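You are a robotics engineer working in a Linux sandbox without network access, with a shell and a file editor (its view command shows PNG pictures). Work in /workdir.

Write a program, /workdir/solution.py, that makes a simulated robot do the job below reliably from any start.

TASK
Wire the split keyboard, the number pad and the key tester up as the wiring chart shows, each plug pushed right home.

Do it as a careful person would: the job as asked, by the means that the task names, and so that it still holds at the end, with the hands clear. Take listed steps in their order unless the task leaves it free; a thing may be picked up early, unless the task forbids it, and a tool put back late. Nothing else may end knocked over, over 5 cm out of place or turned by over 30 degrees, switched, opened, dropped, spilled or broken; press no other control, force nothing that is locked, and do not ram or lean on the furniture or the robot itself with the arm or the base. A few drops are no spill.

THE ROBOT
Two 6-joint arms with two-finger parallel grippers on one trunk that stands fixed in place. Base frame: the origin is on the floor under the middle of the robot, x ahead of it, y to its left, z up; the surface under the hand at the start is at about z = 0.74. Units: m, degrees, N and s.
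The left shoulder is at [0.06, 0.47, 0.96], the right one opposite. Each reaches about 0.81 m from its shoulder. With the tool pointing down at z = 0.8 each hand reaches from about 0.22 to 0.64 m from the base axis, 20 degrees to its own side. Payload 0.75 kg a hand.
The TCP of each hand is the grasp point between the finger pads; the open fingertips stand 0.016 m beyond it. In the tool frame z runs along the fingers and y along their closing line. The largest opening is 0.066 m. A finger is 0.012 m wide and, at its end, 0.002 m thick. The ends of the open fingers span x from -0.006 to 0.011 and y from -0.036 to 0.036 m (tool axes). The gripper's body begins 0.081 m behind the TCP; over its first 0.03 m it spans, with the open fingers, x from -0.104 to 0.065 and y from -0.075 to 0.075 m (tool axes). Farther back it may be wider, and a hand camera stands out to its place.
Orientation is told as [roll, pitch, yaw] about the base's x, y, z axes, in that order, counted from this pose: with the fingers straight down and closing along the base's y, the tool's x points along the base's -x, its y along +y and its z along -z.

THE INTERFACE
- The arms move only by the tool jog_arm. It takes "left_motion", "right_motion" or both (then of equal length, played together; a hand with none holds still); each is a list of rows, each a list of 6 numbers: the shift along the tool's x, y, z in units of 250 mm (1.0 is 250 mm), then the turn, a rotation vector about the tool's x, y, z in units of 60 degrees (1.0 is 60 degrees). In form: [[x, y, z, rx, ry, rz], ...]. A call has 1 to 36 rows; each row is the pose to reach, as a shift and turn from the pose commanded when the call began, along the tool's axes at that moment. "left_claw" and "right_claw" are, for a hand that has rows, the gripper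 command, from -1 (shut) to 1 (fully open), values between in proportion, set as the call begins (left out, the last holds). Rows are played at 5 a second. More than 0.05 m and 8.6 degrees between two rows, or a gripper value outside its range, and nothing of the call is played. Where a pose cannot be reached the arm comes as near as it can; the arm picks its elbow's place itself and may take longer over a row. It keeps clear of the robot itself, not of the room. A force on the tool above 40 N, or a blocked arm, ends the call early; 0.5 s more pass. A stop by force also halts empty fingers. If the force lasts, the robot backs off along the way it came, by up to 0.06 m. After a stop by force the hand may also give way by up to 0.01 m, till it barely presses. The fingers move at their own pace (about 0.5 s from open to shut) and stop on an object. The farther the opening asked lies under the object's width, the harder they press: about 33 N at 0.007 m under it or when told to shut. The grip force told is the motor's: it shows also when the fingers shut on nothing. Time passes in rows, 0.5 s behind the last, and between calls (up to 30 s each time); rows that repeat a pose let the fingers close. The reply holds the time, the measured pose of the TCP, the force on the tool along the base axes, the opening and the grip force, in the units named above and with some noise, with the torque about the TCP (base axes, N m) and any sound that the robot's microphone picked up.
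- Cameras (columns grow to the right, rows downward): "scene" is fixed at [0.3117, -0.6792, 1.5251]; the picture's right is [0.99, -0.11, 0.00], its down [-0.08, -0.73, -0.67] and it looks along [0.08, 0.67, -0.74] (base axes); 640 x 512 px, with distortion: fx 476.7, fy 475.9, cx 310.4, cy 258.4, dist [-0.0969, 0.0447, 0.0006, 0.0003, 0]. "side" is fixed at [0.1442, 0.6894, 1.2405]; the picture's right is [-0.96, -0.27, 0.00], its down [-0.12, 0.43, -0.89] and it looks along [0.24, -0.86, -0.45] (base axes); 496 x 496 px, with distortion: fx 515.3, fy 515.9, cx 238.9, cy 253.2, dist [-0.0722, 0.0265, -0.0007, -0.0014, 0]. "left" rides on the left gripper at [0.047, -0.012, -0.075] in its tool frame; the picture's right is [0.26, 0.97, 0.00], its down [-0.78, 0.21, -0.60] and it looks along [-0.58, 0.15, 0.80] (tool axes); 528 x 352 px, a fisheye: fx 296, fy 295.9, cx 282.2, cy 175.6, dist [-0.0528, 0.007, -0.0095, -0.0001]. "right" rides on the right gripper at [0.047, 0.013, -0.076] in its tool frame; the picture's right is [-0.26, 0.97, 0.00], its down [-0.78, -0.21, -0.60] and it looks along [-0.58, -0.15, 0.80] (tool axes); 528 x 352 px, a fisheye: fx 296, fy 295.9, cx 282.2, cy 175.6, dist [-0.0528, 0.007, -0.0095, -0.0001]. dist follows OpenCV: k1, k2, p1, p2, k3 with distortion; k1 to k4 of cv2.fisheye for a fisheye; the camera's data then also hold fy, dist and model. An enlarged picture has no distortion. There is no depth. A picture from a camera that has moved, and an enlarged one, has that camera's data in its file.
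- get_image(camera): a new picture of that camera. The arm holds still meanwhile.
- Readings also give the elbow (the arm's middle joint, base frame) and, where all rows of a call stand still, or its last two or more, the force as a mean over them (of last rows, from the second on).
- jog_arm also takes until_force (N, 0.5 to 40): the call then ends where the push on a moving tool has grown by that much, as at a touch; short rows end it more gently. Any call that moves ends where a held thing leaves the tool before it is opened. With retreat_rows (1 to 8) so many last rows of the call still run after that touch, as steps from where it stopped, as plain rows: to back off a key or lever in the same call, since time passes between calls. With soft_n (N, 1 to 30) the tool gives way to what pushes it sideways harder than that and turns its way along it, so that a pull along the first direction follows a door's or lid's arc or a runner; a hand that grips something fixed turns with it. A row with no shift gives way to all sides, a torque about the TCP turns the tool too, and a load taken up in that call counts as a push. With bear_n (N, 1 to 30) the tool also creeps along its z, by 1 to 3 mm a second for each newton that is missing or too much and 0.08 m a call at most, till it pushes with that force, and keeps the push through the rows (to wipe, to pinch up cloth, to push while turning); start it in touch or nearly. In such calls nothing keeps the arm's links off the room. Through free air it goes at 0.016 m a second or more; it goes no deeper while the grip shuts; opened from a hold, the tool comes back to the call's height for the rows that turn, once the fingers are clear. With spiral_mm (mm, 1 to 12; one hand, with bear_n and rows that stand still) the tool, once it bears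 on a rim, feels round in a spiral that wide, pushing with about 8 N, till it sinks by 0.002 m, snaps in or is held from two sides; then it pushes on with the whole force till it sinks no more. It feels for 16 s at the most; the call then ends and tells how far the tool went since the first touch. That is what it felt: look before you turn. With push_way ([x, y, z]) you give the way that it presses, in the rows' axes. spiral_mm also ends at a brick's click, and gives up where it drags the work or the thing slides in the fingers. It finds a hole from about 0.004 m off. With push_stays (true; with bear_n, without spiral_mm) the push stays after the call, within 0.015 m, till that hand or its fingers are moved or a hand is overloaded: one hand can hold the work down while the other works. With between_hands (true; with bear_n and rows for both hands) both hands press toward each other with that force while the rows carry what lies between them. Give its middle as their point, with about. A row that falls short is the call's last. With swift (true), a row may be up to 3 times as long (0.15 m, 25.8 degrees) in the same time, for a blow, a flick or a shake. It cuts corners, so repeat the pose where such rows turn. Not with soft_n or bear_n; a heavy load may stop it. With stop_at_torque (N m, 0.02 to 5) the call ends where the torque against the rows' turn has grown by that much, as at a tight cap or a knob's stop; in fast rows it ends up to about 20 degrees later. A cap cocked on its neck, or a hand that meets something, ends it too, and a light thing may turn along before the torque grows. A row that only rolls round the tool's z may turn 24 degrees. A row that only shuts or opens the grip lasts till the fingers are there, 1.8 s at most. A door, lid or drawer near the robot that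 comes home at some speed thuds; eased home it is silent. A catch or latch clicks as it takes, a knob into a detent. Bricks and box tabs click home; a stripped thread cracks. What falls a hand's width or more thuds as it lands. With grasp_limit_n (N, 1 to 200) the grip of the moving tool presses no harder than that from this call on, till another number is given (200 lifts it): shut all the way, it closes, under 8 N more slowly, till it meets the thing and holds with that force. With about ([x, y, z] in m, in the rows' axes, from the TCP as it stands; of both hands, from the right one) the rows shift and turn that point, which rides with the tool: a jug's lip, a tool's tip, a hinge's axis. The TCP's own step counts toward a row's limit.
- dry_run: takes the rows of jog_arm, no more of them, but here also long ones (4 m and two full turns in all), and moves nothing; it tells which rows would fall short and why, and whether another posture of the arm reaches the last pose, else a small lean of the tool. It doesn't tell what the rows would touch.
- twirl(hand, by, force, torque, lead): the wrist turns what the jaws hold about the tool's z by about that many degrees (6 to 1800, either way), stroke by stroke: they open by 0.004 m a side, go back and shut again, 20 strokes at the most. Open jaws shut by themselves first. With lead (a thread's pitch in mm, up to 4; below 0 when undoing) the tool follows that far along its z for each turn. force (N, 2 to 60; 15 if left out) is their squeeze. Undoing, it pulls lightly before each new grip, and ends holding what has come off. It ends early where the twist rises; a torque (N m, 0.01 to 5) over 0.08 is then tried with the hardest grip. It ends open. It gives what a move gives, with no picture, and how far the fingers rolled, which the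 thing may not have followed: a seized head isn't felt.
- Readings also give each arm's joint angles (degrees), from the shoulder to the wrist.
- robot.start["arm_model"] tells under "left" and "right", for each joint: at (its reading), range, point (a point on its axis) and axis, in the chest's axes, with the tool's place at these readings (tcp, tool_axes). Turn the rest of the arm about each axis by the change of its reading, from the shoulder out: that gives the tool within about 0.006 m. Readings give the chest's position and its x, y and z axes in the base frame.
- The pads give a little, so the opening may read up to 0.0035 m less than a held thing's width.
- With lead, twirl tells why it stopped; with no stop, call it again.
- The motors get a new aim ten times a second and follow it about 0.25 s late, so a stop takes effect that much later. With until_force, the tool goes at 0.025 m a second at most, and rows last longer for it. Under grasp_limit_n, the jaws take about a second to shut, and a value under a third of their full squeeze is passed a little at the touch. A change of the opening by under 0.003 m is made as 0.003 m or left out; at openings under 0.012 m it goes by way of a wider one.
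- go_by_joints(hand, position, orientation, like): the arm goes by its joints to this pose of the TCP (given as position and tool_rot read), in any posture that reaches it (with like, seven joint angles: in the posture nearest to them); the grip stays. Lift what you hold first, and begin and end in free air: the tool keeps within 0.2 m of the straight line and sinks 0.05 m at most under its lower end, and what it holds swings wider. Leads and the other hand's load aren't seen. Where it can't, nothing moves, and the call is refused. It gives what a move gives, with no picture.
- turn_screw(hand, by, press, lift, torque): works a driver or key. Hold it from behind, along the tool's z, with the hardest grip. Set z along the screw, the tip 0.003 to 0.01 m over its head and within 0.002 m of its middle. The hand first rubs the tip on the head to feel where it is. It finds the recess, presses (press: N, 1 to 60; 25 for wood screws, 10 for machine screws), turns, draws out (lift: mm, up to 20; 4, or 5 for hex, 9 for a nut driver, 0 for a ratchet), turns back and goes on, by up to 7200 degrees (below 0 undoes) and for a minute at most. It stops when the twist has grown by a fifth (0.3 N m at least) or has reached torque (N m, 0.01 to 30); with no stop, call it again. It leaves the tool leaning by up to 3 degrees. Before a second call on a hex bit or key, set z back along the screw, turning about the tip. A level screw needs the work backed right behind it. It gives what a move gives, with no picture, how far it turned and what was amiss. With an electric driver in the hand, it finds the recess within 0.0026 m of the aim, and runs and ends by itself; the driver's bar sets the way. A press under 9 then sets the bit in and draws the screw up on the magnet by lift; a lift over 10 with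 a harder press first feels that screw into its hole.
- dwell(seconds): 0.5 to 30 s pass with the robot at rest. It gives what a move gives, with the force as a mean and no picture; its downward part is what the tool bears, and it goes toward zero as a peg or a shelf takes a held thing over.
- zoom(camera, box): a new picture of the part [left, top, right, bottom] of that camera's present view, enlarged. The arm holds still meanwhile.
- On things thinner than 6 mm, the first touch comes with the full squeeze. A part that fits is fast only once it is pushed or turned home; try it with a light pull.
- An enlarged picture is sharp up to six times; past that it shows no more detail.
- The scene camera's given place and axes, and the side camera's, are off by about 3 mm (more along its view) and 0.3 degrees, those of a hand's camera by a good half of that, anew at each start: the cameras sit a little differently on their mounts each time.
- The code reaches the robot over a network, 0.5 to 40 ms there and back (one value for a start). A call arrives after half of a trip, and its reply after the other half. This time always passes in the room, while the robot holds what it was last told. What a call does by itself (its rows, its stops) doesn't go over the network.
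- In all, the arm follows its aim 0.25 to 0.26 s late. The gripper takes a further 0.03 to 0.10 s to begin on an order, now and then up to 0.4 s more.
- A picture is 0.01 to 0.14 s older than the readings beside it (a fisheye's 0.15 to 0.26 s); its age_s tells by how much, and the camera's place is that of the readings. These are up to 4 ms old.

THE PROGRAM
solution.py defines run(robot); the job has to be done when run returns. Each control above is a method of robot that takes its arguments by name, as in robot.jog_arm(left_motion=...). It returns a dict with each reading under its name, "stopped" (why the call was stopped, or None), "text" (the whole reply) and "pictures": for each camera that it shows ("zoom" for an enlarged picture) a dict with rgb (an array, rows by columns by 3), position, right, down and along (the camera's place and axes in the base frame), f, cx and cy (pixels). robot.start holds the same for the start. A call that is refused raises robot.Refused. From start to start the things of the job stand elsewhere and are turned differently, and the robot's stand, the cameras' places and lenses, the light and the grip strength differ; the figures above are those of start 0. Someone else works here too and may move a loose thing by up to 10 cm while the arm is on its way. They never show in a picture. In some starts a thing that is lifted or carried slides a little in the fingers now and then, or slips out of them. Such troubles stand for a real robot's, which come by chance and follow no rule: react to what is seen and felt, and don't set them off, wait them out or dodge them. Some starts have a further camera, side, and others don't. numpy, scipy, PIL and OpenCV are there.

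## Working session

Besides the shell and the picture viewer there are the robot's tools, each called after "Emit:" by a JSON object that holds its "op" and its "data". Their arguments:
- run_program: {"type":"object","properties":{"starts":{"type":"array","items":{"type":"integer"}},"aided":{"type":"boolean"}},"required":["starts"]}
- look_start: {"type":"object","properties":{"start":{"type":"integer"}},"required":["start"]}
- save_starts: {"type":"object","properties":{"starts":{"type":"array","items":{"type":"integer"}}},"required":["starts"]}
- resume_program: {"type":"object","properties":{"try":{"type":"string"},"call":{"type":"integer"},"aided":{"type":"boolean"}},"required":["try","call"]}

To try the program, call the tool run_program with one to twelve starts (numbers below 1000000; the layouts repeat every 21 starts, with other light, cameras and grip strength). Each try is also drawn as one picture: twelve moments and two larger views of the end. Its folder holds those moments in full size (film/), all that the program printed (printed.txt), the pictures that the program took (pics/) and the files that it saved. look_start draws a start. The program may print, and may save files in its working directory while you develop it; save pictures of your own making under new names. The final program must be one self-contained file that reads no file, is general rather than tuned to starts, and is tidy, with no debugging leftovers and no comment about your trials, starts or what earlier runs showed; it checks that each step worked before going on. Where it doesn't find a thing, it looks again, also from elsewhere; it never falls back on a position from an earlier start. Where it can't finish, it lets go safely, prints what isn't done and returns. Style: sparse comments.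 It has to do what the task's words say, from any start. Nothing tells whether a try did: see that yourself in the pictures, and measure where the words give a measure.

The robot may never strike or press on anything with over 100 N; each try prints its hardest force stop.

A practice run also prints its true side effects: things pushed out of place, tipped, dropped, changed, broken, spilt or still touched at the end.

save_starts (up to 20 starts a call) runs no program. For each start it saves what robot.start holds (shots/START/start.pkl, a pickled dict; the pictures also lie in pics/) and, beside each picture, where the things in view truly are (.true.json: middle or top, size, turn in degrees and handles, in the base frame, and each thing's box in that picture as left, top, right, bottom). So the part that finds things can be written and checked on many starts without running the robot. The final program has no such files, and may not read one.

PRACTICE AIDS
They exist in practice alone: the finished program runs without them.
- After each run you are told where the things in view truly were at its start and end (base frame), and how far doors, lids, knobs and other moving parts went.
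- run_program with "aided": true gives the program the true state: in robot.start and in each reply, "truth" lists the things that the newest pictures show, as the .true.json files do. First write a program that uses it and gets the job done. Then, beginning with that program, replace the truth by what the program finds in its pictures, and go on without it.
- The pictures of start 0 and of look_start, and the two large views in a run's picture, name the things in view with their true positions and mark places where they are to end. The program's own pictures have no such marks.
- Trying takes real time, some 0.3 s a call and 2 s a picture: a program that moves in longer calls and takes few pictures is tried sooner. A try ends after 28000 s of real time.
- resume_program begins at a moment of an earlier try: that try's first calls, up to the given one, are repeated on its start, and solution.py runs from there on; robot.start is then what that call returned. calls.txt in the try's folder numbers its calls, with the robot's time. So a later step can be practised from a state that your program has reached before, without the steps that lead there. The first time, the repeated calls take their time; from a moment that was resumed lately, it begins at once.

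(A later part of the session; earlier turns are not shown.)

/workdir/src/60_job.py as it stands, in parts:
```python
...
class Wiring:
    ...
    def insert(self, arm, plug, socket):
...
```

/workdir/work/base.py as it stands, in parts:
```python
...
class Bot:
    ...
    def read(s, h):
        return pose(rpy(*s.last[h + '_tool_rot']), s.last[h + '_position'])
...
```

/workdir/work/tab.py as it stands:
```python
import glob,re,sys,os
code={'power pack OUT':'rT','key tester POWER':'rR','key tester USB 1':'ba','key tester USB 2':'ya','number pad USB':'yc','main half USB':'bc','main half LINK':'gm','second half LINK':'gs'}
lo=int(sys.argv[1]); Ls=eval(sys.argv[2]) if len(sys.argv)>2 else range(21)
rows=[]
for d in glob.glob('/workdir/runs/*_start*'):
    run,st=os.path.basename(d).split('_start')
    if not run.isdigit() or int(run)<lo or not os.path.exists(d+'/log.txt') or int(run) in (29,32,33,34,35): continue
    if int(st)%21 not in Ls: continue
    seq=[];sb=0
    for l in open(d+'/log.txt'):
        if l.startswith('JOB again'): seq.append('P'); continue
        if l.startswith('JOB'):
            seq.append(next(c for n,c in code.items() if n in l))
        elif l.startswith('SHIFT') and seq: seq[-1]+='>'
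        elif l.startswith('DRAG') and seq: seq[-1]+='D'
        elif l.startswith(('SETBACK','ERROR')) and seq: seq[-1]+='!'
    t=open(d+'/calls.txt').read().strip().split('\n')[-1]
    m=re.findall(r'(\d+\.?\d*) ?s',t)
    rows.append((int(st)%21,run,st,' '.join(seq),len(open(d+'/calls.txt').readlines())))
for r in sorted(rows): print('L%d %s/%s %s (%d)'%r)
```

Emit:
{"op": "run_program", "data": {"starts": [65,87,88,89,91,51,52,158,97,69,126,82], "aided": true}}

```text
start 65: the program ran to its end; ended at 715 s after 573 calls; force stops 0; side effects: none; picture: runs/041_start65/film.png
truly, at the start (base frame, m): red cable middle [0.289, 0.156, 0.743]; red plug middle [0.37, 0.225, 0.745], turned -78.0 degrees; red plug middle [0.391, 0.127, 0.745], turned -78.0 degrees; yellow cable middle [0.299, 0.108, 0.744]; yellow plug middle [0.386, 0.169, 0.744], turned -83.0 degrees; yellow plug middle [0.397, 0.07, 0.744], turned -83.0 degrees; blue cable middle [0.247, -0.062, 0.741]; blue plug middle [0.371, 0.012, 0.744], turned -100.0 degrees; blue plug middle [0.327, -0.186, 0.745], turned -109.0 degrees; green cable middle [0.29, -0.216, 0.743]; green plug middle [0.352, -0.124, 0.745], turned -61.0 degrees; green plug middle [0.397, -0.217, 0.745], turned -63.0 degrees; main keyboard half middle [0.541, -0.107, 0.761], turned -90.0 degrees; number pad middle [0.548, 0.036, 0.761], turned -90.0 degrees; power pack middle [0.541, 0.289, 0.773], turned -84.0 degrees; key tester middle [0.546, 0.171, 0.767], turned -91.0 degrees
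truly, at the end (base frame, m): red cable middle [0.392, 0.252, 0.754]; red plug middle [0.486, 0.291, 0.768], turned -90.0 degrees; red plug middle [0.486, 0.212, 0.768], turned -90.0 degrees; yellow cable middle [0.393, 0.085, 0.751]; yellow plug middle [0.486, 0.128, 0.768], turned -90.0 degrees; yellow plug middle [0.485, 0.036, 0.755], turned -90.0 degrees; blue cable middle [0.387, 0.048, 0.751]; blue plug middle [0.486, 0.17, 0.768], turned -90.0 degrees; blue plug middle [0.485, -0.072, 0.755], turned -90.0 degrees; green cable middle [0.392, -0.192, 0.747]; green plug middle [0.488, -0.147, 0.755], turned -90.0 degrees; green plug middle [0.488, -0.238, 0.755], turned -91.0 degrees; power pack middle [0.549, 0.291, 0.773], turned -90.0 degrees; second keyboard half middle [0.549, -0.279, 0.761], turned -90.0 degrees; key tester middle [0.549, 0.17, 0.767], turned -90.0 degrees; main keyboard half middle [0.549, -0.107, 0.761], turned -90.0 degrees

start 87: the program ran to its end; ended at 760 s after 612 calls; force stops 0; side effects: none; picture: runs/041_start87/film.png
truly, at the start (base frame, m): red cable middle [0.372, 0.125, 0.743]; red plug middle [0.471, 0.165, 0.745], turned -95.0 degrees; red plug middle [0.462, 0.066, 0.745], turned -95.0 degrees; yellow cable middle [0.34, 0.048, 0.744]; yellow plug middle [0.421, 0.121, 0.744], turned -74.0 degrees; yellow plug middle [0.441, 0.022, 0.744], turned -76.0 degrees; blue cable middle [0.354, -0.124, 0.742]; blue plug middle [0.447, -0.017, 0.744], turned -82.0 degrees; blue plug middle [0.471, -0.204, 0.744], turned -82.0 degrees; green cable middle [0.337, -0.328, 0.743]; green plug middle [0.408, -0.245, 0.745], turned -68.0 degrees; green plug middle [0.445, -0.338, 0.745],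 turned -68.0 degrees; power pack middle [0.576, 0.254, 0.773], turned -82.0 degrees; key tester middle [0.582, 0.132, 0.767], turned -85.0 degrees; number pad middle [0.591, -0.018, 0.761], turned -97.0 degrees; main keyboard half middle [0.598, -0.153, 0.761], turned -90.0 degrees
truly, at the end (base frame, m): red cable middle [0.442, 0.214, 0.754]; red plug middle [0.536, 0.253, 0.768], turned -90.0 degrees; red plug middle [0.536, 0.174, 0.768], turned -89.0 degrees; yellow cable middle [0.443, 0.038, 0.751]; yellow plug middle [0.536, 0.091, 0.768], turned -90.0 degrees; yellow plug middle [0.535, -0.021, 0.755], turned -90.0 degrees; blue cable middle [0.438, 0.006, 0.751]; blue plug middle [0.536, 0.133, 0.768], turned -90.0 degrees; blue plug middle [0.534, -0.119, 0.755], turned -90.0 degrees; green cable middle [0.442, -0.233, 0.747]; green plug middle [0.538, -0.194, 0.755], turned -90.0 degrees; green plug middle [0.538, -0.273, 0.755], turned -90.0 degrees; second keyboard half middle [0.599, -0.313, 0.761], turned -90.0 degrees; power pack middle [0.599, 0.253, 0.773], turned -90.0 degrees; main keyboard half middle [0.599, -0.154, 0.761], turned -90.0 degrees; key tester middle [0.599, 0.133, 0.767], turned -90.0 degrees

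start 88: the program ran to its end; ended at 734 s after 585 calls; force stops 0; side effects: none; picture: runs/041_start88/film.png
truly, at the start (base frame, m): red cable middle [0.362, 0.124, 0.744]; red plug middle [0.395, 0.218, 0.745], turned -57.0 degrees; red plug middle [0.477, 0.145, 0.745], turned -56.0 degrees; yellow cable middle [0.371, 0.113, 0.743]; yellow plug middle [0.473, 0.168, 0.744], turned -85.0 degrees; yellow plug middle [0.453, 0.071, 0.745], turned -80.0 degrees; blue cable middle [0.312, -0.022, 0.742]; blue plug middle [0.435, 0.037, 0.744], turned -109.0 degrees; blue plug middle [0.387, -0.146, 0.744], turned -108.0 degrees; green cable middle [0.35, -0.275, 0.743]; green plug middle [0.455, -0.246, 0.745], turned -102.0 degrees; green plug middle [0.435, -0.343, 0.745], turned -102.0 degrees; main keyboard half middle [0.579, -0.104, 0.761], turned -85.0 degrees; key tester middle [0.581, 0.167, 0.767], turned -93.0 degrees; power pack middle [0.598, 0.3, 0.773], turned -90.0 degrees; number pad middle [0.598, 0.036, 0.761], turned -90.0 degrees
truly, at the end (base frame, m): red cable middle [0.443, 0.254, 0.754]; red plug middle [0.536, 0.3, 0.768], turned -90.0 degrees; red plug middle [0.536, 0.208, 0.768], turned -90.0 degrees; yellow cable middle [0.442, 0.083, 0.751]; yellow plug middle [0.536, 0.124, 0.768], turned -90.0 degrees; yellow plug middle [0.535, 0.036, 0.755], turned -90.0 degrees; blue cable middle [0.437, 0.048, 0.751]; blue plug middle [0.536, 0.166, 0.768], turned -90.0 degrees; blue plug middle [0.535, -0.068, 0.755], turned -90.0 degrees; green cable middle [0.442, -0.189, 0.747]; green plug middle [0.538, -0.143, 0.755], turned -90.0 degrees; green plug middle [0.538, -0.237, 0.755], turned -90.0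 degrees; power pack middle [0.599, 0.3, 0.773], turned -90.0 degrees; second keyboard half middle [0.599, -0.277, 0.761], turned -90.0 degrees; key tester middle [0.599, 0.166, 0.767], turned -90.0 degrees; main keyboard half middle [0.599, -0.103, 0.761], turned -90.0 degrees

start 89: the program ran to its end; ended at 790 s after 641 calls; force stops 0; side effects: none; picture: runs/041_start89/film.png
truly, at the start (base frame, m): red cable middle [0.35, 0.231, 0.743]; red plug middle [0.451, 0.278, 0.745], turned -87.0 degrees; red plug middle [0.438, 0.184, 0.745], turned -89.0 degrees; yellow cable middle [0.366, 0.1, 0.743]; yellow plug middle [0.463, 0.118, 0.744], turned -110.0 degrees; yellow plug middle [0.446, 0.026, 0.744], turned -109.0 degrees; blue cable middle [0.368, -0.151, 0.742]; blue plug middle [0.467, -0.049, 0.744], turned -86.0 degrees; blue plug middle [0.479, -0.238, 0.744], turned -86.0 degrees; green cable middle [0.289, -0.255, 0.742]; green plug middle [0.378, -0.193, 0.745], turned -82.0 degrees; green plug middle [0.392, -0.292, 0.745], turned -83.0 degrees; main keyboard half middle [0.581, -0.145, 0.761], turned -88.0 degrees; number pad middle [0.587, -0.002, 0.761], turned -85.0 degrees; key tester middle [0.587, 0.132, 0.767], turned -92.0 degrees; power pack middle [0.579, 0.255, 0.773], turned -84.0 degrees
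truly, at the end (base frame, m): red cable middle [0.443, 0.213, 0.754]; red plug middle [0.536, 0.254, 0.768], turned -90.0 degrees; red plug middle [0.536, 0.176, 0.768], turned -89.0 degrees; yellow cable middle [0.443, 0.049, 0.751]; yellow plug middle [0.536, 0.093, 0.768], turned -90.0 degrees; yellow plug middle [0.535, 0.001, 0.755], turned -90.0 degrees; blue cable middle [0.438, 0.011, 0.751]; blue plug middle [0.536, 0.135, 0.767], turned -90.0 degrees; blue plug middle [0.534, -0.111, 0.755], turned -90.0 degrees; green cable middle [0.442, -0.229, 0.747]; green plug middle [0.538, -0.186, 0.755], turned -90.0 degrees; green plug middle [0.538, -0.273, 0.755], turned -90.0 degrees; second keyboard half middle [0.599, -0.313, 0.761], turned -90.0 degrees; power pack middle [0.599, 0.254, 0.773], turned -90.0 degrees; main keyboard half middle [0.599, -0.146, 0.761], turned -90.0 degrees; key tester middle [0.599, 0.135, 0.767], turned -90.0 degrees

start 91: the program ran to its end; ended at 765 s after 615 calls; force stops 0; side effects: none; picture: runs/041_start91/film.png
truly, at the start (base frame, m): red cable middle [0.309, 0.142, 0.743]; red plug middle [0.38, 0.222, 0.745], turned -70.0 degrees; red plug middle [0.414, 0.128, 0.745], turned -70.0 degrees; yellow cable middle [0.303, 0.136, 0.744]; yellow plug middle [0.42, 0.175, 0.744], turned -90.0 degrees; yellow plug middle [0.368, 0.067, 0.744], turned -97.0 degrees; blue cable middle [0.273, -0.01, 0.743]; blue plug middle [0.339, 0.116, 0.745], turned -69.0 degrees; blue plug middle [0.402, -0.056, 0.744], turned -66.0 degrees; green cable middle [0.298, -0.256, 0.743]; green plug middle [0.407, -0.25, 0.745], turned -114.0 degrees; green plug middle [0.365, -0.341, 0.745], turned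 -114.0 degrees; power pack middle [0.522, 0.294, 0.773], turned -93.0 degrees; key tester middle [0.548, 0.175, 0.767], turned -90.0 degrees; number pad middle [0.535, 0.041, 0.761], turned -96.0 degrees; main keyboard half middle [0.537, -0.105, 0.761], turned -93.0 degrees
truly, at the end (base frame, m): red cable middle [0.392, 0.255, 0.754]; red plug middle [0.486, 0.293, 0.768], turned -90.0 degrees; red plug middle [0.486, 0.217, 0.768], turned -90.0 degrees; yellow cable middle [0.394, 0.08, 0.751]; yellow plug middle [0.486, 0.133, 0.768], turned -90.0 degrees; yellow plug middle [0.485, 0.039, 0.755], turned -90.0 degrees; blue cable middle [0.385, 0.057, 0.75]; blue plug middle [0.486, 0.175, 0.768], turned -90.0 degrees; blue plug middle [0.485, -0.071, 0.755], turned -90.0 degrees; green cable middle [0.392, -0.182, 0.747]; green plug middle [0.488, -0.145, 0.755], turned -90.0 degrees; green plug middle [0.488, -0.222, 0.755], turned -90.0 degrees; power pack middle [0.549, 0.293, 0.773], turned -90.0 degrees; second keyboard half middle [0.549, -0.262, 0.761], turned -90.0 degrees; key tester middle [0.549, 0.175, 0.767], turned -90.0 degrees; main keyboard half middle [0.549, -0.106, 0.761], turned -90.0 degrees

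start 51: the program ran to its end; ended at 671 s after 551 calls; force stops 0; side effects: none; picture: runs/041_start51/film.png
truly, at the start (base frame, m): red cable middle [0.342, 0.295, 0.743]; red plug middle [0.427, 0.359, 0.745], turned -81.0 degrees; red plug middle [0.443, 0.261, 0.745], turned -81.0 degrees; yellow cable middle [0.332, 0.163, 0.743]; yellow plug middle [0.425, 0.216, 0.744], turned -88.0 degrees; yellow plug middle [0.427, 0.116, 0.744], turned -88.0 degrees; blue cable middle [0.272, 0.023, 0.742]; blue plug middle [0.402, 0.079, 0.744], turned -109.0 degrees; blue plug middle [0.341, -0.1, 0.744], turned -109.0 degrees; green cable middle [0.337, -0.27, 0.743]; green plug middle [0.428, -0.211, 0.745], turned -84.0 degrees; green plug middle [0.437, -0.31, 0.745], turned -84.0 degrees; power pack middle [0.523, 0.36, 0.773], turned -84.0 degrees; key tester middle [0.543, 0.229, 0.767], turned -88.0 degrees; number pad middle [0.548, 0.086, 0.761], turned -90.0 degrees; main keyboard half middle [0.543, -0.058, 0.761], turned -93.0 degrees
truly, at the end (base frame, m): red cable middle [0.393, 0.316, 0.754]; red plug middle [0.486, 0.359, 0.768], turned -90.0 degrees; red plug middle [0.486, 0.272, 0.768], turned -89.0 degrees; yellow cable middle [0.393, 0.14, 0.751]; yellow plug middle [0.486, 0.189, 0.768], turned -90.0 degrees; yellow plug middle [0.485, 0.086, 0.755], turned -90.0 degrees; blue cable middle [0.39, 0.103, 0.752]; blue plug middle [0.486, 0.231, 0.768], turned -90.0 degrees; blue plug middle [0.485, -0.024, 0.755], turned -90.0 degrees; green cable middle [0.392, -0.135, 0.747]; green plug middle [0.488, -0.099, 0.755], turned -90.0 degrees; green plug middle [0.488, -0.173, 0.755], turned -90.0 degrees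; power pack middle [0.549, 0.359, 0.773], turned -90.0 degrees; key tester middle [0.549, 0.231, 0.767], turned -90.0 degrees; second keyboard half middle [0.549, -0.213, 0.761], turned -90.0 degrees; number pad middle [0.549, 0.086, 0.761], turned -90.0 degrees

start 52: the program ran to its end; ended at 761 s after 621 calls; force stops 0; side effects: none; picture: runs/041_start52/film.png
truly, at the start (base frame, m): red cable middle [0.271, 0.157, 0.743]; red plug middle [0.367, 0.2, 0.745], turned -93.0 degrees; red plug middle [0.363, 0.099, 0.746], turned -96.0 degrees; yellow cable middle [0.339, 0.062, 0.744]; yellow plug middle [0.429, 0.106, 0.744], turned -87.0 degrees; yellow plug middle [0.433, 0.006, 0.744], turned -87.0 degrees; blue cable middle [0.275, -0.131, 0.742]; blue plug middle [0.387, -0.043, 0.744], turned -93.0 degrees; blue plug middle [0.374, -0.232, 0.744], turned -93.0 degrees; green cable middle [0.321, -0.312, 0.743]; green plug middle [0.419, -0.264, 0.745], turned -91.0 degrees; green plug middle [0.417, -0.364, 0.745], turned -91.0 degrees; main keyboard half middle [0.537, -0.148, 0.761], turned -81.0 degrees; number pad middle [0.548, -0.014, 0.761], turned -90.0 degrees; second keyboard half middle [0.534, -0.31, 0.761], turned -81.0 degrees; key tester middle [0.529, 0.123, 0.767], turned -98.0 degrees
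truly, at the end (base frame, m): red cable middle [0.392, 0.206, 0.754]; red plug middle [0.486, 0.246, 0.768], turned -90.0 degrees; red plug middle [0.486, 0.166, 0.768], turned -90.0 degrees; yellow cable middle [0.395, 0.046, 0.751]; yellow plug middle [0.486, 0.082, 0.768], turned -90.0 degrees; yellow plug middle [0.485, -0.014, 0.755], turned -90.0 degrees; blue cable middle [0.385, 0.007, 0.75]; blue plug middle [0.486, 0.124, 0.768], turned -90.0 degrees; blue plug middle [0.484, -0.109, 0.755], turned -90.0 degrees; green cable middle [0.392, -0.224, 0.747]; green plug middle [0.488, -0.184, 0.755], turned -90.0 degrees; green plug middle [0.488, -0.265, 0.755], turned -90.0 degrees; second keyboard half middle [0.549, -0.305, 0.761], turned -90.0 degrees; power pack middle [0.549, 0.246, 0.773], turned -90.0 degrees; main keyboard half middle [0.549, -0.143, 0.761], turned -90.0 degrees; key tester middle [0.549, 0.124, 0.767], turned -90.0 degrees

start 158: the program ran to its end; ended at 729 s after 597 calls; force stops 0; side effects: none; picture: runs/041_start158/film.png
truly, at the start (base frame, m): red cable middle [0.311, 0.267, 0.743]; red plug middle [0.409, 0.309, 0.745], turned -94.0 degrees; red plug middle [0.401, 0.209, 0.745], turned -94.0 degrees; yellow cable middle [0.31, 0.151, 0.744]; yellow plug middle [0.415, 0.17, 0.744], turned -112.0 degrees; yellow plug middle [0.381, 0.07, 0.744], turned -108.0 degrees; blue cable middle [0.265, 0.011, 0.742]; blue plug middle [0.363, 0.12, 0.744], turned -83.0 degrees; blue plug middle [0.377, -0.071, 0.744], turned -85.0 degrees; green cable middle [0.332, -0.282, 0.743]; green plug middle [0.427, -0.228, 0.745], turned -88.0 degrees; green plug middle [0.43, -0.328, 0.745],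 turned -88.0 degrees; power pack middle [0.533, 0.305, 0.773], turned -85.0 degrees; key tester middle [0.539, 0.187, 0.767], turned -87.0 degrees; number pad middle [0.547, 0.056, 0.761], turned -88.0 degrees; main keyboard half middle [0.548, -0.103, 0.761], turned -90.0 degrees
truly, at the end (base frame, m): red cable middle [0.392, 0.268, 0.754]; red plug middle [0.486, 0.306, 0.768], turned -90.0 degrees; red plug middle [0.486, 0.229, 0.768], turned -90.0 degrees; yellow cable middle [0.392, 0.101, 0.752]; yellow plug middle [0.486, 0.146, 0.768], turned -90.0 degrees; yellow plug middle [0.485, 0.058, 0.755], turned -90.0 degrees; blue cable middle [0.39, 0.059, 0.749]; blue plug middle [0.486, 0.188, 0.768], turned -90.0 degrees; blue plug middle [0.484, -0.07, 0.755], turned -90.0 degrees; green cable middle [0.392, -0.191, 0.747]; green plug middle [0.488, -0.145, 0.755], turned -90.0 degrees; green plug middle [0.489, -0.239, 0.755], turned -90.0 degrees; power pack middle [0.549, 0.306, 0.773], turned -90.0 degrees; second keyboard half middle [0.549, -0.279, 0.761], turned -90.0 degrees; key tester middle [0.549, 0.187, 0.767], turned -90.0 degrees; main keyboard half middle [0.548, -0.104, 0.761], turned -89.0 degrees

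start 97: the program ran to its end; ended at 891 s after 707 calls; force stops 0; side effects: none; picture: runs/041_start97/film.png
truly, at the start (base frame, m): red cable middle [0.313, 0.247, 0.742]; red plug middle [0.41, 0.29, 0.745], turned -94.0 degrees; red plug middle [0.403, 0.19, 0.745], turned -94.0 degrees; yellow cable middle [0.37, 0.181, 0.744]; yellow plug middle [0.474, 0.205, 0.744], turned -105.0 degrees; yellow plug middle [0.446, 0.109, 0.744], turned -105.0 degrees; blue cable middle [0.347, -0.065, 0.743]; blue plug middle [0.413, 0.066, 0.744], turned -66.0 degrees; blue plug middle [0.474, -0.112, 0.744], turned -67.0 degrees; green cable middle [0.323, -0.149, 0.743]; green plug middle [0.432, -0.176, 0.745], turned -128.0 degrees; green plug middle [0.366, -0.242, 0.745], turned -126.0 degrees; key tester middle [0.581, 0.217, 0.767], turned -95.0 degrees; power pack middle [0.576, 0.338, 0.773], turned -84.0 degrees; main keyboard half middle [0.582, -0.048, 0.761], turned -86.0 degrees; number pad middle [0.598, 0.086, 0.761], turned -90.0 degrees
truly, at the end (base frame, m): red cable middle [0.443, 0.297, 0.754]; red plug middle [0.536, 0.337, 0.768], turned -90.0 degrees; red plug middle [0.536, 0.257, 0.768], turned -90.0 degrees; yellow cable middle [0.442, 0.133, 0.751]; yellow plug middle [0.536, 0.173, 0.768], turned -90.0 degrees; yellow plug middle [0.535, 0.086, 0.755], turned -90.0 degrees; blue cable middle [0.435, 0.099, 0.751]; blue plug middle [0.536, 0.215, 0.768], turned -90.0 degrees; blue plug middle [0.535, -0.013, 0.755], turned -90.0 degrees; green cable middle [0.442, -0.127, 0.747]; green plug middle [0.538, -0.088, 0.755], turned -90.0 degrees; green plug middle [0.538, -0.168, 0.755], turned -90.0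 degrees; power pack middle [0.599, 0.337, 0.773], turned -90.0 degrees; key tester middle [0.599, 0.215, 0.767], turned -90.0 degrees; second keyboard half middle [0.599, -0.208, 0.761], turned -90.0 degrees

start 69: the program ran to its end; ended at 733 s after 597 calls; force stops 0; side effects: none; picture: runs/041_start69/film.png
truly, at the start (base frame, m): red cable middle [0.353, 0.301, 0.743]; red plug middle [0.453, 0.338, 0.745], turned -97.0 degrees; red plug middle [0.441, 0.239, 0.745], turned -97.0 degrees; yellow cable middle [0.355, 0.155, 0.743]; yellow plug middle [0.454, 0.196, 0.744], turned -96.0 degrees; yellow plug middle [0.443, 0.096, 0.744], turned -96.0 degrees; blue cable middle [0.328, -0.004, 0.742]; blue plug middle [0.466, 0.03, 0.744], turned -118.0 degrees; blue plug middle [0.377, -0.136, 0.744], turned -118.0 degrees; green cable middle [0.35, -0.272, 0.743]; green plug middle [0.452, -0.235, 0.745], turned -98.0 degrees; green plug middle [0.438, -0.334, 0.745], turned -98.0 degrees; main keyboard half middle [0.583, -0.099, 0.761], turned -88.0 degrees; second keyboard half middle [0.578, -0.258, 0.761], turned -87.0 degrees; number pad middle [0.598, 0.036, 0.761], turned -90.0 degrees
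truly, at the end (base frame, m): red cable middle [0.443, 0.253, 0.754]; red plug middle [0.536, 0.299, 0.768], turned -90.0 degrees; red plug middle [0.536, 0.209, 0.768], turned -90.0 degrees; yellow cable middle [0.444, 0.089, 0.751]; yellow plug middle [0.536, 0.126, 0.768], turned -90.0 degrees; yellow plug middle [0.535, 0.036, 0.755], turned -90.0 degrees; blue cable middle [0.434, 0.055, 0.749]; blue plug middle [0.536, 0.168, 0.768], turned -90.0 degrees; blue plug middle [0.535, -0.064, 0.755], turned -90.0 degrees; green cable middle [0.442, -0.177, 0.747]; green plug middle [0.538, -0.139, 0.755], turned -90.0 degrees; green plug middle [0.538, -0.218, 0.755], turned -90.0 degrees; power pack middle [0.599, 0.299, 0.773], turned -90.0 degrees; second keyboard half middle [0.599, -0.259, 0.761], turned -90.0 degrees; key tester middle [0.599, 0.168, 0.767], turned -90.0 degrees

start 126: the program ran to its end; ended at 749 s after 596 calls; force stops 0; side effects: none; picture: runs/041_start126/film.png
truly, at the start (base frame, m): red cable middle [0.319, 0.101, 0.743]; red plug middle [0.41, 0.156, 0.745], turned -87.0 degrees; red plug middle [0.416, 0.056, 0.745], turned -87.0 degrees; yellow cable middle [0.321, 0.167, 0.744]; yellow plug middle [0.424, 0.196, 0.744], turned -102.0 degrees; yellow plug middle [0.402, 0.099, 0.744], turned -102.0 degrees; blue cable middle [0.277, -0.125, 0.742]; blue plug middle [0.374, -0.021, 0.744], turned -85.0 degrees; blue plug middle [0.391, -0.21, 0.744], turned -84.0 degrees; green cable middle [0.319, -0.365, 0.743]; green plug middle [0.396, -0.289, 0.745], turned -73.0 degrees; green plug middle [0.426, -0.384, 0.745], turned -73.0 degrees; key tester middle [0.538, 0.128, 0.767], turned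 -93.0 degrees; power pack middle [0.538, 0.249, 0.773], turned -89.0 degrees; main keyboard half middle [0.535, -0.157, 0.761], turned -93.0 degrees; number pad middle [0.528, -0.015, 0.761], turned -96.0 degrees
truly, at the end (base frame, m): red cable middle [0.392, 0.21, 0.754]; red plug middle [0.486, 0.249, 0.768], turned -90.0 degrees; red plug middle [0.486, 0.169, 0.768], turned -90.0 degrees; yellow cable middle [0.393, 0.037, 0.751]; yellow plug middle [0.486, 0.085, 0.768], turned -90.0 degrees; yellow plug middle [0.485, -0.015, 0.755], turned -90.0 degrees; blue cable middle [0.388, 0.001, 0.751]; blue plug middle [0.486, 0.127, 0.768], turned -90.0 degrees; blue plug middle [0.484, -0.124, 0.755], turned -90.0 degrees; green cable middle [0.392, -0.238, 0.747]; green plug middle [0.488, -0.199, 0.755], turned -90.0 degrees; green plug middle [0.488, -0.278, 0.755], turned -90.0 degrees; second keyboard half middle [0.549, -0.318, 0.761], turned -90.0 degrees; power pack middle [0.549, 0.249, 0.773], turned -90.0 degrees; main keyboard half middle [0.549, -0.159, 0.761], turned -90.0 degrees; key tester middle [0.549, 0.127, 0.767], turned -90.0 degrees

start 82: the program ran to its end; ended at 716 s after 598 calls; force stops 0; side effects: none; picture: runs/041_start82/film.png
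truly, at the start (base frame, m): red cable middle [0.342, 0.18, 0.743]; red plug middle [0.416, 0.257, 0.745], turned -71.0 degrees; red plug middle [0.448, 0.162, 0.745], turned -72.0 degrees; yellow cable middle [0.288, 0.195, 0.744]; yellow plug middle [0.395, 0.214, 0.745], turned -106.0 degrees; yellow plug middle [0.36, 0.119, 0.745], turned -107.0 degrees; blue cable middle [0.318, -0.007, 0.742]; blue plug middle [0.425, 0.086, 0.744], turned -91.0 degrees; blue plug middle [0.421, -0.103, 0.744], turned -91.0 degrees; green cable middle [0.32, -0.218, 0.743]; green plug middle [0.409, -0.155, 0.745], turned -83.0 degrees; green plug middle [0.422, -0.254, 0.745], turned -83.0 degrees; key tester middle [0.545, 0.12, 0.767], turned -89.0 degrees; power pack middle [0.548, 0.25, 0.773], turned -90.0 degrees; number pad middle [0.536, -0.026, 0.761], turned -85.0 degrees; main keyboard half middle [0.523, -0.163, 0.761], turned -94.0 degrees
truly, at the end (base frame, m): red cable middle [0.393, 0.205, 0.755]; red plug middle [0.486, 0.25, 0.768], turned -90.0 degrees; red plug middle [0.486, 0.162, 0.768], turned -89.0 degrees; yellow cable middle [0.393, 0.027, 0.752]; yellow plug middle [0.486, 0.078, 0.768], turned -90.0 degrees; yellow plug middle [0.485, -0.022, 0.755], turned -90.0 degrees; blue cable middle [0.389, -0.005, 0.749]; blue plug middle [0.486, 0.12, 0.768], turned -90.0 degrees; blue plug middle [0.485, -0.129, 0.755], turned -90.0 degrees; green cable middle [0.392, -0.239, 0.747]; green plug middle [0.488, -0.203, 0.755], turned -90.0 degrees; green plug middle [0.489, -0.273, 0.755], turned -90.0 degrees; second keyboard half middle [0.549, -0.313, 0.761], turned -90.0 degrees; power pack middle [0.549, 0.25, 0.773], turned -90.0 degrees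; main keyboard half middle [0.549, -0.164, 0.761], turned -90.0 degrees; key tester middle [0.549, 0.12, 0.767], turned -90.0 degrees
```

```bash
cd /workdir; cp -r src work/src_041; python3 work/tab.py 41; grep -h -E "SETBACK|ERROR|STOP|again|missed|blocked" runs/041*/log.txt | cut -c1-140;  for d in runs/041_*; do echo -n "$(basename $d | cut -c5-) "; grep "^  high" $d/log.txt | python3 -c "
import sys,re
for l in sys.stdin:
    v=re.findall(r'-?\d+\.?\d*',l); print(l.split()[1][0]+'%.0f,%.0f'%(float(v[0]),float(v[1])),end=' ')
print()"; done
```

```text
L0 041/126 yc ya> rT rR ya bc ba gm gs (596)
L2 041/65 yc ya> rT rR ya gm gs bc ba (573)
L3 041/87 ba> yc ya> rT rR ya bc ba gm gs (612)
L4 041/88 rT rR ya yc> bc ba yc gm gs (585)
L5 041/89 rR rT yc! gm> ya bc gm gs yc! yc ba (641)
L6 041/69 bc ba> yc ya ba gm gs rR rT (597)
L7 041/91 ba> yc ya> rR rT ya ba bc gm gs (615)
L9 041/51 rT rR bc ya ba yc gm gs (551)
L10 041/52 rT rR yc ya bc ba gm gs (621)
L11 041/158 rT rR bc ya> ba yc ya gm gs (597)
L13 041/97 gm> ya> rT rR ya yc! gm bc gs ba yc (707)
L19 041/82 gs gm bc ba yc rR ya rT (598)
   [433 jog_arm t=526.3] stops so far: 1 stopped in row 4 (left hand): the arm was blocked; the commanded pose is now the measured one
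SETBACK the yellow plug sits badly in the fingers
SETBACK the yellow plug sits badly in the fingers
SETBACK the yellow plug sits badly in the fingers
start126 l-1,-9 r2,6 l2,-2 l4,-4 l0,0 l-3,6 l-1,2 r-1,1 l4,2 r6,-4 r3,2 
start158 l7,7 r2,6 l-2,3 l1,-6 r-2,-2 l2,0 l-0,3 l-1,-4 l-0,4 r3,2 r4,-0 
start51 l2,6 r-0,4 l-2,0 l6,2 r-3,-0 l0,-2 l-1,-2 l2,2 r4,-0 r-2,6 
start52 l8,-3 r-1,15 l-0,0 l-6,-6 l-7,-6 l6,6 r6,0 l2,3 r-1,1 r4,1 
start65 l4,-5 r13,-14 l2,1 l0,-1 l1,-1 l-9,2 l4,-2 r2,4 r-3,-3 r2,-1 l-0,4 
start69 l6,17 r0,0 r-1,-0 l2,-1 l-3,1 l-4,-1 l11,-4 r5,1 r-1,4 l-1,1 l-11,3 
start82 l4,3 r4,-4 r-0,1 r0,-1 r-0,-1 l2,5 l2,2 l-3,2 l-3,-6 l2,1 
start87 l-1,-8 r3,7 l5,13 l2,5 l-0,-10 l-5,-5 l-0,0 l2,-0 r5,1 l-5,-2 r-3,-4 r3,-2 
start88 l10,6 r3,-7 l-0,-1 l-3,-1 l0,0 l-5,-3 r1,0 l-1,2 l1,1 r0,1 r-4,-0 
start89 l7,4 r1,4 l0,1 l-0,-1 l3,-1 r-0,-0 l3,2 r0,0 r5,1 r1,-0 l0,-2 l2,3 l2,-1 
start91 l8,8 r-2,20 l-7,-6 l1,1 l2,6 l1,1 l1,-4 l-2,-4 l1,1 l-4,11 r2,-1 r5,12 
start97 l6,9 r3,-3 r0,0 l1,1 l-4,-2 l8,-4 l2,4 l-4,-1 l0,4 r1,4 r0,-3 l-7,-4 l6,5 
```

```bash
cd /workdir; grep -B14 -A2 -E "sits badly" runs/041_start89/log.txt runs/041_start97/log.txt -h | grep -E "JOB|down|lower|grip|hand|SETB|strands|  plug|sock" | cut -c1-150; grep -E "JOB number" runs/041_start{89,97}/log.txt; grep -B8 -A8 -h "arm was blocked" runs/041*/log.txt | cut -c1-150
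```

```text
  sockets usb_c [551.2   7.9 750.2] 0.3 [-0.8 1.1 -0. ] 1.6
  plug yellow usb_c [464.6 29.1 739.4] [-0. 1. -18.2] 1.75 0.89
  plug yellow usb_c [464.7 28.9 739.9] [0.8 0.9 -18.4] 1.80 0.94
  strands 59 0.0 0 [0.8 0.9 -18.4]
  down [1.4 -1.7 1.3] [-3.4 3.9 3.4]
  lower [1.7 -1.8 1.2] [0. 1.1 6.6]
  grip 11.7 32.6
  hand [-4.6 1.3 21.6] [-0.2 32.3 0.2] 0.92
SETBACK the yellow plug sits badly in the fingers
  plug yellow usb_c [436.6 -13.7 740.1] [-1. 0.8 -39.4] 1.71 0.85
  plug yellow usb_c [437. -13.6 739.6] [-1.1 0.5 -39.5] 1.74 0.83
  strands 1398 -12.0 98 [-1.1 0.5 -39.5]
  down [-0.5 -1.6 1.6] [-3.3 3.2 5.3]
  grip 11.9 33.3
  hand [-4.2 1.2 23.1] [-0.7 37.8 -0.5] 0.95
  hand [-4.7 1.2 22.7] [-0.2 33.3 -0.4] 0.93
  sock [2.9 0.8 -0.4] 0.84 1.00 [88.6 63.4] TIP [-27.5 -0.3 -0.6] [0.2 -4. -0.8]
SETBACK the yellow plug sits badly in the fingers
  plug yellow usb_c [463.4 108.5 743.8] [-0.2 0.7 -4.5] 1.79 0.98
  plug yellow usb_c [463.4 108.7 743.4] [0.9 0.6 -4.3] 1.80 0.93
  strands 154 0.0 0 [0.9 0.6 -4.3]
  down [0.8 -0.2 -0.5] [-3.3 4. 4.3]
  grip 11.7 32.9
  hand [-9.5 2.5 17.2] [-0.6 15.4 -0.3] 0.99
  hand [-9.6 2.4 17.4] [0.4 -1.7 -0.5] 0.84
  sock [1.7 0.7 -0.9] 0.88 1.00 [94.8 71.6] TIP [-22.2 -1.4 0.9] [1.1 -17.6 -0.7]
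SETBACK the yellow plug sits badly in the fingers
runs/041_start89/log.txt:JOB number pad USB [462.1 29.4 739.6] [2.7 1.7 -18.9] 2.61 left -32 0.0 0
runs/041_start89/log.txt:JOB number pad USB [436.7 -12.1 741.2] [1. 2.1 -39.9] 2.60 left -36 1.7 0
runs/041_start89/log.txt:JOB number pad USB [479.2 37.6 738.5] [3.1 2.5 -6.6] 2.55 left -36 0.0 0
runs/041_start97/log.txt:JOB number pad USB [467.9 109.3 741.1] [1.5 1.5 -5. ] 2.71 left -16 0.0 0
runs/041_start97/log.txt:JOB number pad USB [494.9 130. 739.3] [-3.6 1.5 2.6] 2.56 left -20 0.0 0
  enter 6 [-1. 2.] [0.7 0.2 0.3] [-7. 2.7 -1.6]
pic 122 call 429 t 521
  hand [-7.7 1.1 22.5] [-0.9 30.6 -0.8] 0.86
  enter 9 [-0.5 1. ] [1.4 0.1 0.1] [-9.1 1.2 0.1]
    push 11 [3.1 -0.2 0.4] [-0. -0.1 -0.1] [-12.1 2.4 0. ]
    push 15 [3.9 0. 0.4] [0.1 0. -0.1] [-15. 1.1 0.1]
   [432 jog_arm t=525.2] heard: snap
    push 18 [6.8 0.2 0.3] [-0.2 -0.2 -0.1] [-17.1 -1.3 -0.9]
   [433 jog_arm t=526.3] stops so far: 1 stopped in row 4 (left hand): the arm was blocked; the commanded pose is now the measured one
    push 21 [6.5 -0.2 0.1] [0.5 -0. -0.5] [0.7 0.1 -0.8]
  pressed 21 [6.5 -0.2 0.1] 1
pic 123 call 440 t 538
  check number pad USB 0.81 1.00 0.76 [1.2 -0.1 -1.2] [0.2 -0. 0. ] 0.00
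ROUND 5 call 440
pic 124 call 444 t 544
  plug yellow usb_a [357.3 352.3 744.5] [-0.8 -0.2 131.5] 1.41 0.21
  plug yellow usb_a [497.4 318.3 745. ] [0. 0. -91.6] 1.39 0.31
```

```bash
cd /workdir/work; cat final.py; python3 final.py; cd ..; wc solution.py; awk 'length>125{print FILENAME": "FNR": "length}' solution.py; python3 -m pyflakes solution.py 2>&1 | head; grep -n "#" solution.py | cut -c1-170; cat src/20_sockets.py
```

```text
import glob,re,ast
head='''"""Wires up the split keyboard, the number pad and the key tester as the chart behind them shows.

The devices are slid back against their rail, which holds them. Each plug is then measured with a hand camera, picked up,
steered into its socket by looking past it between the fingers, pushed till it snaps and looked at once more.
"""
'''
s=head+''.join(open(f).read() for f in sorted(glob.glob('/workdir/src/[1-9]*.py')))
s=''.join(l for l in s.splitlines(True) if not l.lstrip().startswith('log('))
ast.parse(s); assert not re.search(r'(?<![.\w])log\(',s)
open('/workdir/solution.py','w').write(s)
names=Counter=None
import collections
words=collections.Counter(re.findall(r'[A-Za-z_]\w*',s))
t=ast.parse(s)
for n in ast.walk(t):
    if isinstance(n,(ast.FunctionDef,ast.ClassDef)) and words[n.name]<2: print('unused def',n.name)
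    if isinstance(n,ast.Attribute) and isinstance(n.ctx,ast.Store) and not any(isinstance(m,ast.Attribute) and m.attr==n.attr and isinstance(m.ctx,ast.Load) for m in ast.walk(t)): print('unused attr',n.attr)
    if isinstance(n,ast.FunctionDef):
        st={m.id for m in ast.walk(n) if isinstance(m,ast.Name) and isinstance(m.ctx,ast.Store)}|{a.arg for a in n.args.args}
        ld={m.id for m in ast.walk(n) if isinstance(m,ast.Name) and isinstance(m.ctx,ast.Load)}
        if st-ld-{'_','self'}: print('unused in',n.name,st-ld-{'_','self'})
for n in t.body:
    if isinstance(n,ast.Assign):
        for m in ast.walk(n.targets[0]):
            if isinstance(m,ast.Name) and words[m.id]<2: print('unused const',m.id)
    if isinstance(n,(ast.Import,ast.ImportFrom)):
        for a in n.names:
            if words[a.asname or a.name]<2: print('unused import',a.name)
print(len(s.splitlines()),'lines; long:',[(i+1,len(l)) for i,l in enumerate(s.splitlines()) if len(l)>125])
1891 lines; long: [(1029, 129)]
 1891 12339 97674 solution.py
solution.py: 1029: 129
python3.13: No module named pyflakes
198:# Sockets. Frame: middle of the plate, x into the device, z up. Sizes in mm.
332:# Plugs. Frame: middle of the body's front, x along the pin, z up. Sizes in mm.
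608:STIFFNESS = np.degrees([1.35, 5.0, 4.0, 1.15, 2.35, 1.0])  # N m a radian
634:        # The fingers open wider till a held plug has shown how far aside of its given place the camera sits.
778:# Corners of a finger's inner face in the tool frame (x, z), its thickness there and how far it leans out, in mm.
842:# The row of devices from left to right: half width, height, and the sockets' labels, kinds and places (mm).
853:# Ways in which a plug may have moved in the fingers: along, up (mm) and tilted (degrees).
1048:    # Getting about
1099:    # The chart and the sockets
1270:    # Loose plugs
1426:            # Held on edge: it is to be let go a little above the table, rolled back or, the next time, rolled on.
1526:        # The cord may have bowed up over the hand, so that goes back the way it came before it rises.
1581:    # Plugging in
1631:                # The pin bears on the plate, so that is nearer along the line of sight than it looked.
1712:    # Planning


# Sockets. Frame: middle of the plate, x into the device, z up. Sizes in mm.
PLATE = (20.1, 10.85)
HOLES = {'barrel': (6.65, 6.65), 'usb_a': (13.25, 5.75), 'usb_c': (9.65, 3.7), 'jack': (4.65, 4.65)}
SOCKET_HEIGHTS = {'barrel': 28.5 * MM, 'usb_a': 28.5 * MM, 'usb_c': 14 * MM, 'jack': 14 * MM}
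ROUND = ('barrel', 'jack')
HOLE_RISE = 0.3


def on_face(yz, rise=0.0):
    return np.concatenate([np.full(yz.shape[:-1] + (1,), -rise), yz], -1) * MM


def rectangle(size, counts):
    points, normals = [], []
    for side in (-1, 1):
        for axis in (0, 1):
            p, n = np.zeros((2, counts[1 - axis], 2))
            p[:, 1 - axis] = np.linspace(-1, 1, len(p)) * (size[1 - axis] / 2 - min(1.2, size[1] / 8))
            p[:, axis], n[:, axis] = side * size[axis] / 2, side
            points.append(p)
            normals.append(n)
    return np.vstack(points), np.vstack(normals)


def socket_outline(kind):
    """Outline points, and a step from each towards its darker side."""
    p, n = rectangle(PLATE, (30, 16))
    points, steps = [on_face(p)], [on_face(n)]
    if kind in ROUND:
        a = np.linspace(0, 2 * np.pi, 32, endpoint=False)
        n = np.c_[np.cos(a), np.sin(a)]
        p = n * HOLES[kind] / 2
    elif kind:
        p, n = rectangle(HOLES[kind], (14, 6))
    if kind:
        points.append(on_face(p, HOLE_RISE))
        steps.append(on_face(-n))
    return np.vstack(points), np.vstack(steps)


def socket_pattern(kind, yz):
    y, z = np.abs(yz[..., 0]), np.abs(yz[..., 1])
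    w, h = HOLES[kind]
    hole = np.hypot(y, z) < w / 2 if kind in ROUND else (y < w / 2) & (z < h / 2)
    return ((y < PLATE[0] / 2) & (z < PLATE[1] / 2) & ~hole).astype(np.float32)


def face_grid(half_width, low, high, step):
    return np.stack(np.meshgrid(np.arange(-half_width, half_width + 1e-6, step),
                                np.arange(low, high + 1e-6, step)), -1)


def likeness(view, T, kind):
    """Correlation of what shows at T with a socket of this kind, and the share of it that shows."""
    yz = face_grid(12, -7.4, 6.8, 0.3)
    uv = view.pixels(on_face(yz), T)
    seen = view.shows(uv)
    pattern = socket_pattern(kind, yz)[seen]
    if seen.mean() < 0.1 or pattern.std() < 0.1:
        return 0.0, 0.0
    return float(np.nan_to_num(np.corrcoef(sample(view.shade, uv)[seen], pattern)[0, 1])), float(seen.mean())


def fit_socket(view, T, kind, leeway, reach=0.8):
    points, steps = socket_outline(kind)
    along = np.cross(steps, EYE[0])

    def match(T, reach):
        uv = view.pixels(points, T)
        tangent = view.pixels(points + 0.01 * along, T) - uv
        normals = unit(tangent[:, ::-1] * [1, -1])
        normals *= np.sign(((view.pixels(points + 0.01 * steps, T) - uv) * normals).sum(1))[:, None]
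        seen = view.shows(uv)
        if not seen.any():
            return points, uv, normals, seen
        uv, normals = uv[seen], normals[seen]
        offset, fall = find_edges(view.grey, uv, normals, reach)
        found = uv + normals * offset[:, None]
        return points[seen], found, normals, (fall > max(2.5, 0.3 * np.median(fall))) & view.shows(found)

    reaches = np.maximum(np.array([1, 0.6, 0.3, 0.2]) * reach * view.scale(T), [3, 2.5, 2, 2])
    return fit_pose(view, T, match, reaches, T, leeway)


def search_face(view, T, kinds, half_width, half_height, slants, least):
    """Likely sockets in the plane of T, of which at least a given share shows: (correlation, frame), best first."""
    step = 0.5
    yz = face_grid(half_width + 14, -half_height - 9, half_height + 9, step)
    uv = view.pixels(on_face(yz), T)
    seen = view.shows(uv).astype(np.float32)
    image = sample(cv2.GaussianBlur(view.shade, (0, 0), max(0.5, 0.2 * view.scale(T))), uv)
    image = (image - np.median(image)) * seen
    local = face_grid(14, -9, 9, step)
    best = 0.0
    for slant in slants:
        warped = np.stack([local[..., 0], local[..., 1] - slant * local[..., 0]], -1)
        window = ((np.abs(warped[..., 0]) < 12) & (np.abs(warped[..., 1]) < 7.1)).astype(np.float32)
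        count = cv2.matchTemplate(seen, window, cv2.TM_CCORR) + 1e-3
        mean = cv2.matchTemplate(image, window, cv2.TM_CCORR) / count
        variance = cv2.matchTemplate(image**2, window, cv2.TM_CCORR) / count - mean**2
        for kind in kinds:
            pattern = socket_pattern(kind, warped)
            lit = cv2.matchTemplate(seen, pattern, cv2.TM_CCORR) / count
            both = cv2.matchTemplate(image, pattern, cv2.TM_CCORR) / count
            score = (both - mean * lit) / np.sqrt((np.abs(variance) + 0.002) * (np.abs(lit - lit**2) + 0.01))
            best = np.maximum(best, score * (count > least * window.sum()))
    peaks = np.argwhere((best > 0.45) & (best >= cv2.dilate(best, np.ones((9, 17), np.uint8))))
    middle = np.array(local.shape[:2]) // 2
    found = [(float(best[tuple(at)]), T @ shift(*on_face(yz[tuple(at + middle)]))) for at in peaks]
    return sorted(found, key=lambda item: -item[0])


def find_sockets(view, T, depth, half_width, half_height):
    """All sockets that show whole in a box about T (mm), as (kind, frame)."""
    found, tried, sockets = [], [], []
    for x in np.linspace(-depth, depth, 1 + 2 * int(np.ceil(depth / 14))):
        found += search_face(view, T @ shift(x * MM), ('barrel', 'usb_a', 'usb_c'), half_width, half_height,
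                             (-0.2, -0.1, 0, 0.1, 0.2), 0.9)
    for _, S in sorted(found, key=lambda item: -item[0]):
        spot = view.pixels(S[:3, 3])
        if len(tried) >= 8 or any(norm(spot - other) < 4 * view.scale(S) for other in tried):
            continue
        tried.append(spot)
        S, _ = fit_socket(view, S, None, spread(20, [4, 4, 15]), 1.6)
        kind = max(HOLES, key=lambda kind: likeness(view, S, kind)[0])
        S, share = fit_socket(view, S, kind, spread(20, 10), 0.6)
        score, seen = likeness(view, S, kind)
        upright = S[2, 2] > np.cos(np.radians(11)) and abs(S[2, 3] - TABLE - SOCKET_HEIGHTS[kind]) < 0.02
        log('    cand', kind, S[:3, 3] * 1e3, angles(S), '%.2f %.2f %.2f' % (share, score, seen)) if score > 0.7 else 0
        if share > 0.75 and score > 0.8 and seen > 0.9 and upright:
            if all(norm(S[:3, 3] - other[:3, 3]) > 0.01 for _, other in sockets):
                sockets.append((kind, S))
    return sockets
```

```bash
cd /workdir; ls; grep -n "more += 5" -B6 -A6 src/60_job.py; cat work/final.py; wc -l solution.py
```

```text
pics
runs
shots
solution.py
src
start0
work
185-            if (plugs, *twists.values()) in done:
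186-                continue
187-            done.add((plugs, *twists.values()))
188-            for k, (socket, plug) in enumerate(zip(self.sockets, plugs)):
189-                for fee, goal in self.goals(plugs, twists, k) if plug else ():
190-                    aside, (more, after) = None if goal in self.seats else goal, self.move(plugs, twists, k, goal)
191:                    more += 5 * sum(len(set(twist)) > 1 for twist in after.values()) * (sum(map(bool, plugs)) == 1 and not aside)
192-                    more += 0 if moves else 2 * socket.tries + 3 * max(0, 2.2 - plug.quality)
193-                    move, turn = (socket, plug, aside and aside.middle() - plug.middle(), after), turn + 1
194-                    heappush(queue, (cost + fee + more, turn, plugs[:k] + (aside,) + plugs[k + 1:], after, moves + [move]))
195-
196-
197-class Wiring:
import glob,re,ast
head='''"""Wires up the split keyboard, the number pad and the key tester as the chart behind them shows.

The devices are slid back against their rail, which holds them. Each plug is then measured with a hand camera, picked up,
steered into its socket by looking past it between the fingers, pushed till it snaps and looked at once more.
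"""
'''
s=head+''.join(open(f).read() for f in sorted(glob.glob('/workdir/src/[1-9]*.py')))
s=''.join(l for l in s.splitlines(True) if not l.lstrip().startswith('log('))
ast.parse(s); assert not re.search(r'(?<![.\w])log\(',s)
open('/workdir/solution.py','w').write(s)
names=Counter=None
import collections
words=collections.Counter(re.findall(r'[A-Za-z_]\w*',s))
t=ast.parse(s)
for n in ast.walk(t):
    if isinstance(n,(ast.FunctionDef,ast.ClassDef)) and words[n.name]<2: print('unused def',n.name)
    if isinstance(n,ast.Attribute) and isinstance(n.ctx,ast.Store) and not any(isinstance(m,ast.Attribute) and m.attr==n.attr and isinstance(m.ctx,ast.Load) for m in ast.walk(t)): print('unused attr',n.attr)
    if isinstance(n,ast.FunctionDef):
        st={m.id for m in ast.walk(n) if isinstance(m,ast.Name) and isinstance(m.ctx,ast.Store)}|{a.arg for a in n.args.args}
        ld={m.id for m in ast.walk(n) if isinstance(m,ast.Name) and isinstance(m.ctx,ast.Load)}
        if st-ld-{'_','self'}: print('unused in',n.name,st-ld-{'_','self'})
for n in t.body:
    if isinstance(n,ast.Assign):
        for m in ast.walk(n.targets[0]):
            if isinstance(m,ast.Name) and words[m.id]<2: print('unused const',m.id)
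    if isinstance(n,(ast.Import,ast.ImportFrom)):
        for a in n.names:
            if words[a.asname or a.name]<2: print('unused import',a.name)
print(len(s.splitlines()),'lines; long:',[(i+1,len(l)) for i,l in enumerate(s.splitlines()) if len(l)>125])
1891 solution.py
```

```bash
cd /workdir; python3 - <<'E'
p='src/60_job.py'
s=open(p).read()
old="""                    more += 5 * sum(len(set(twist)) > 1 for twist in after.values()) * (sum(map(bool, plugs)) == 1 and not aside)
"""
new="""                    if sum(map(bool, plugs)) == 1 and not aside:
                        more += 5 * sum(len(set(twist)) > 1 for twist in after.values())
"""
assert s.count(old)==1
open(p,'w').write(s.replace(old,new))
E
cd work; python3 final.py; cp ../solution.py solution_042.py; python3 -c "import sys; sys.path.insert(0,'/workdir'); import solution; print('ok')"; rm -rf /workdir/__pycache__
```

```text
1892 lines; long: []
ok
```

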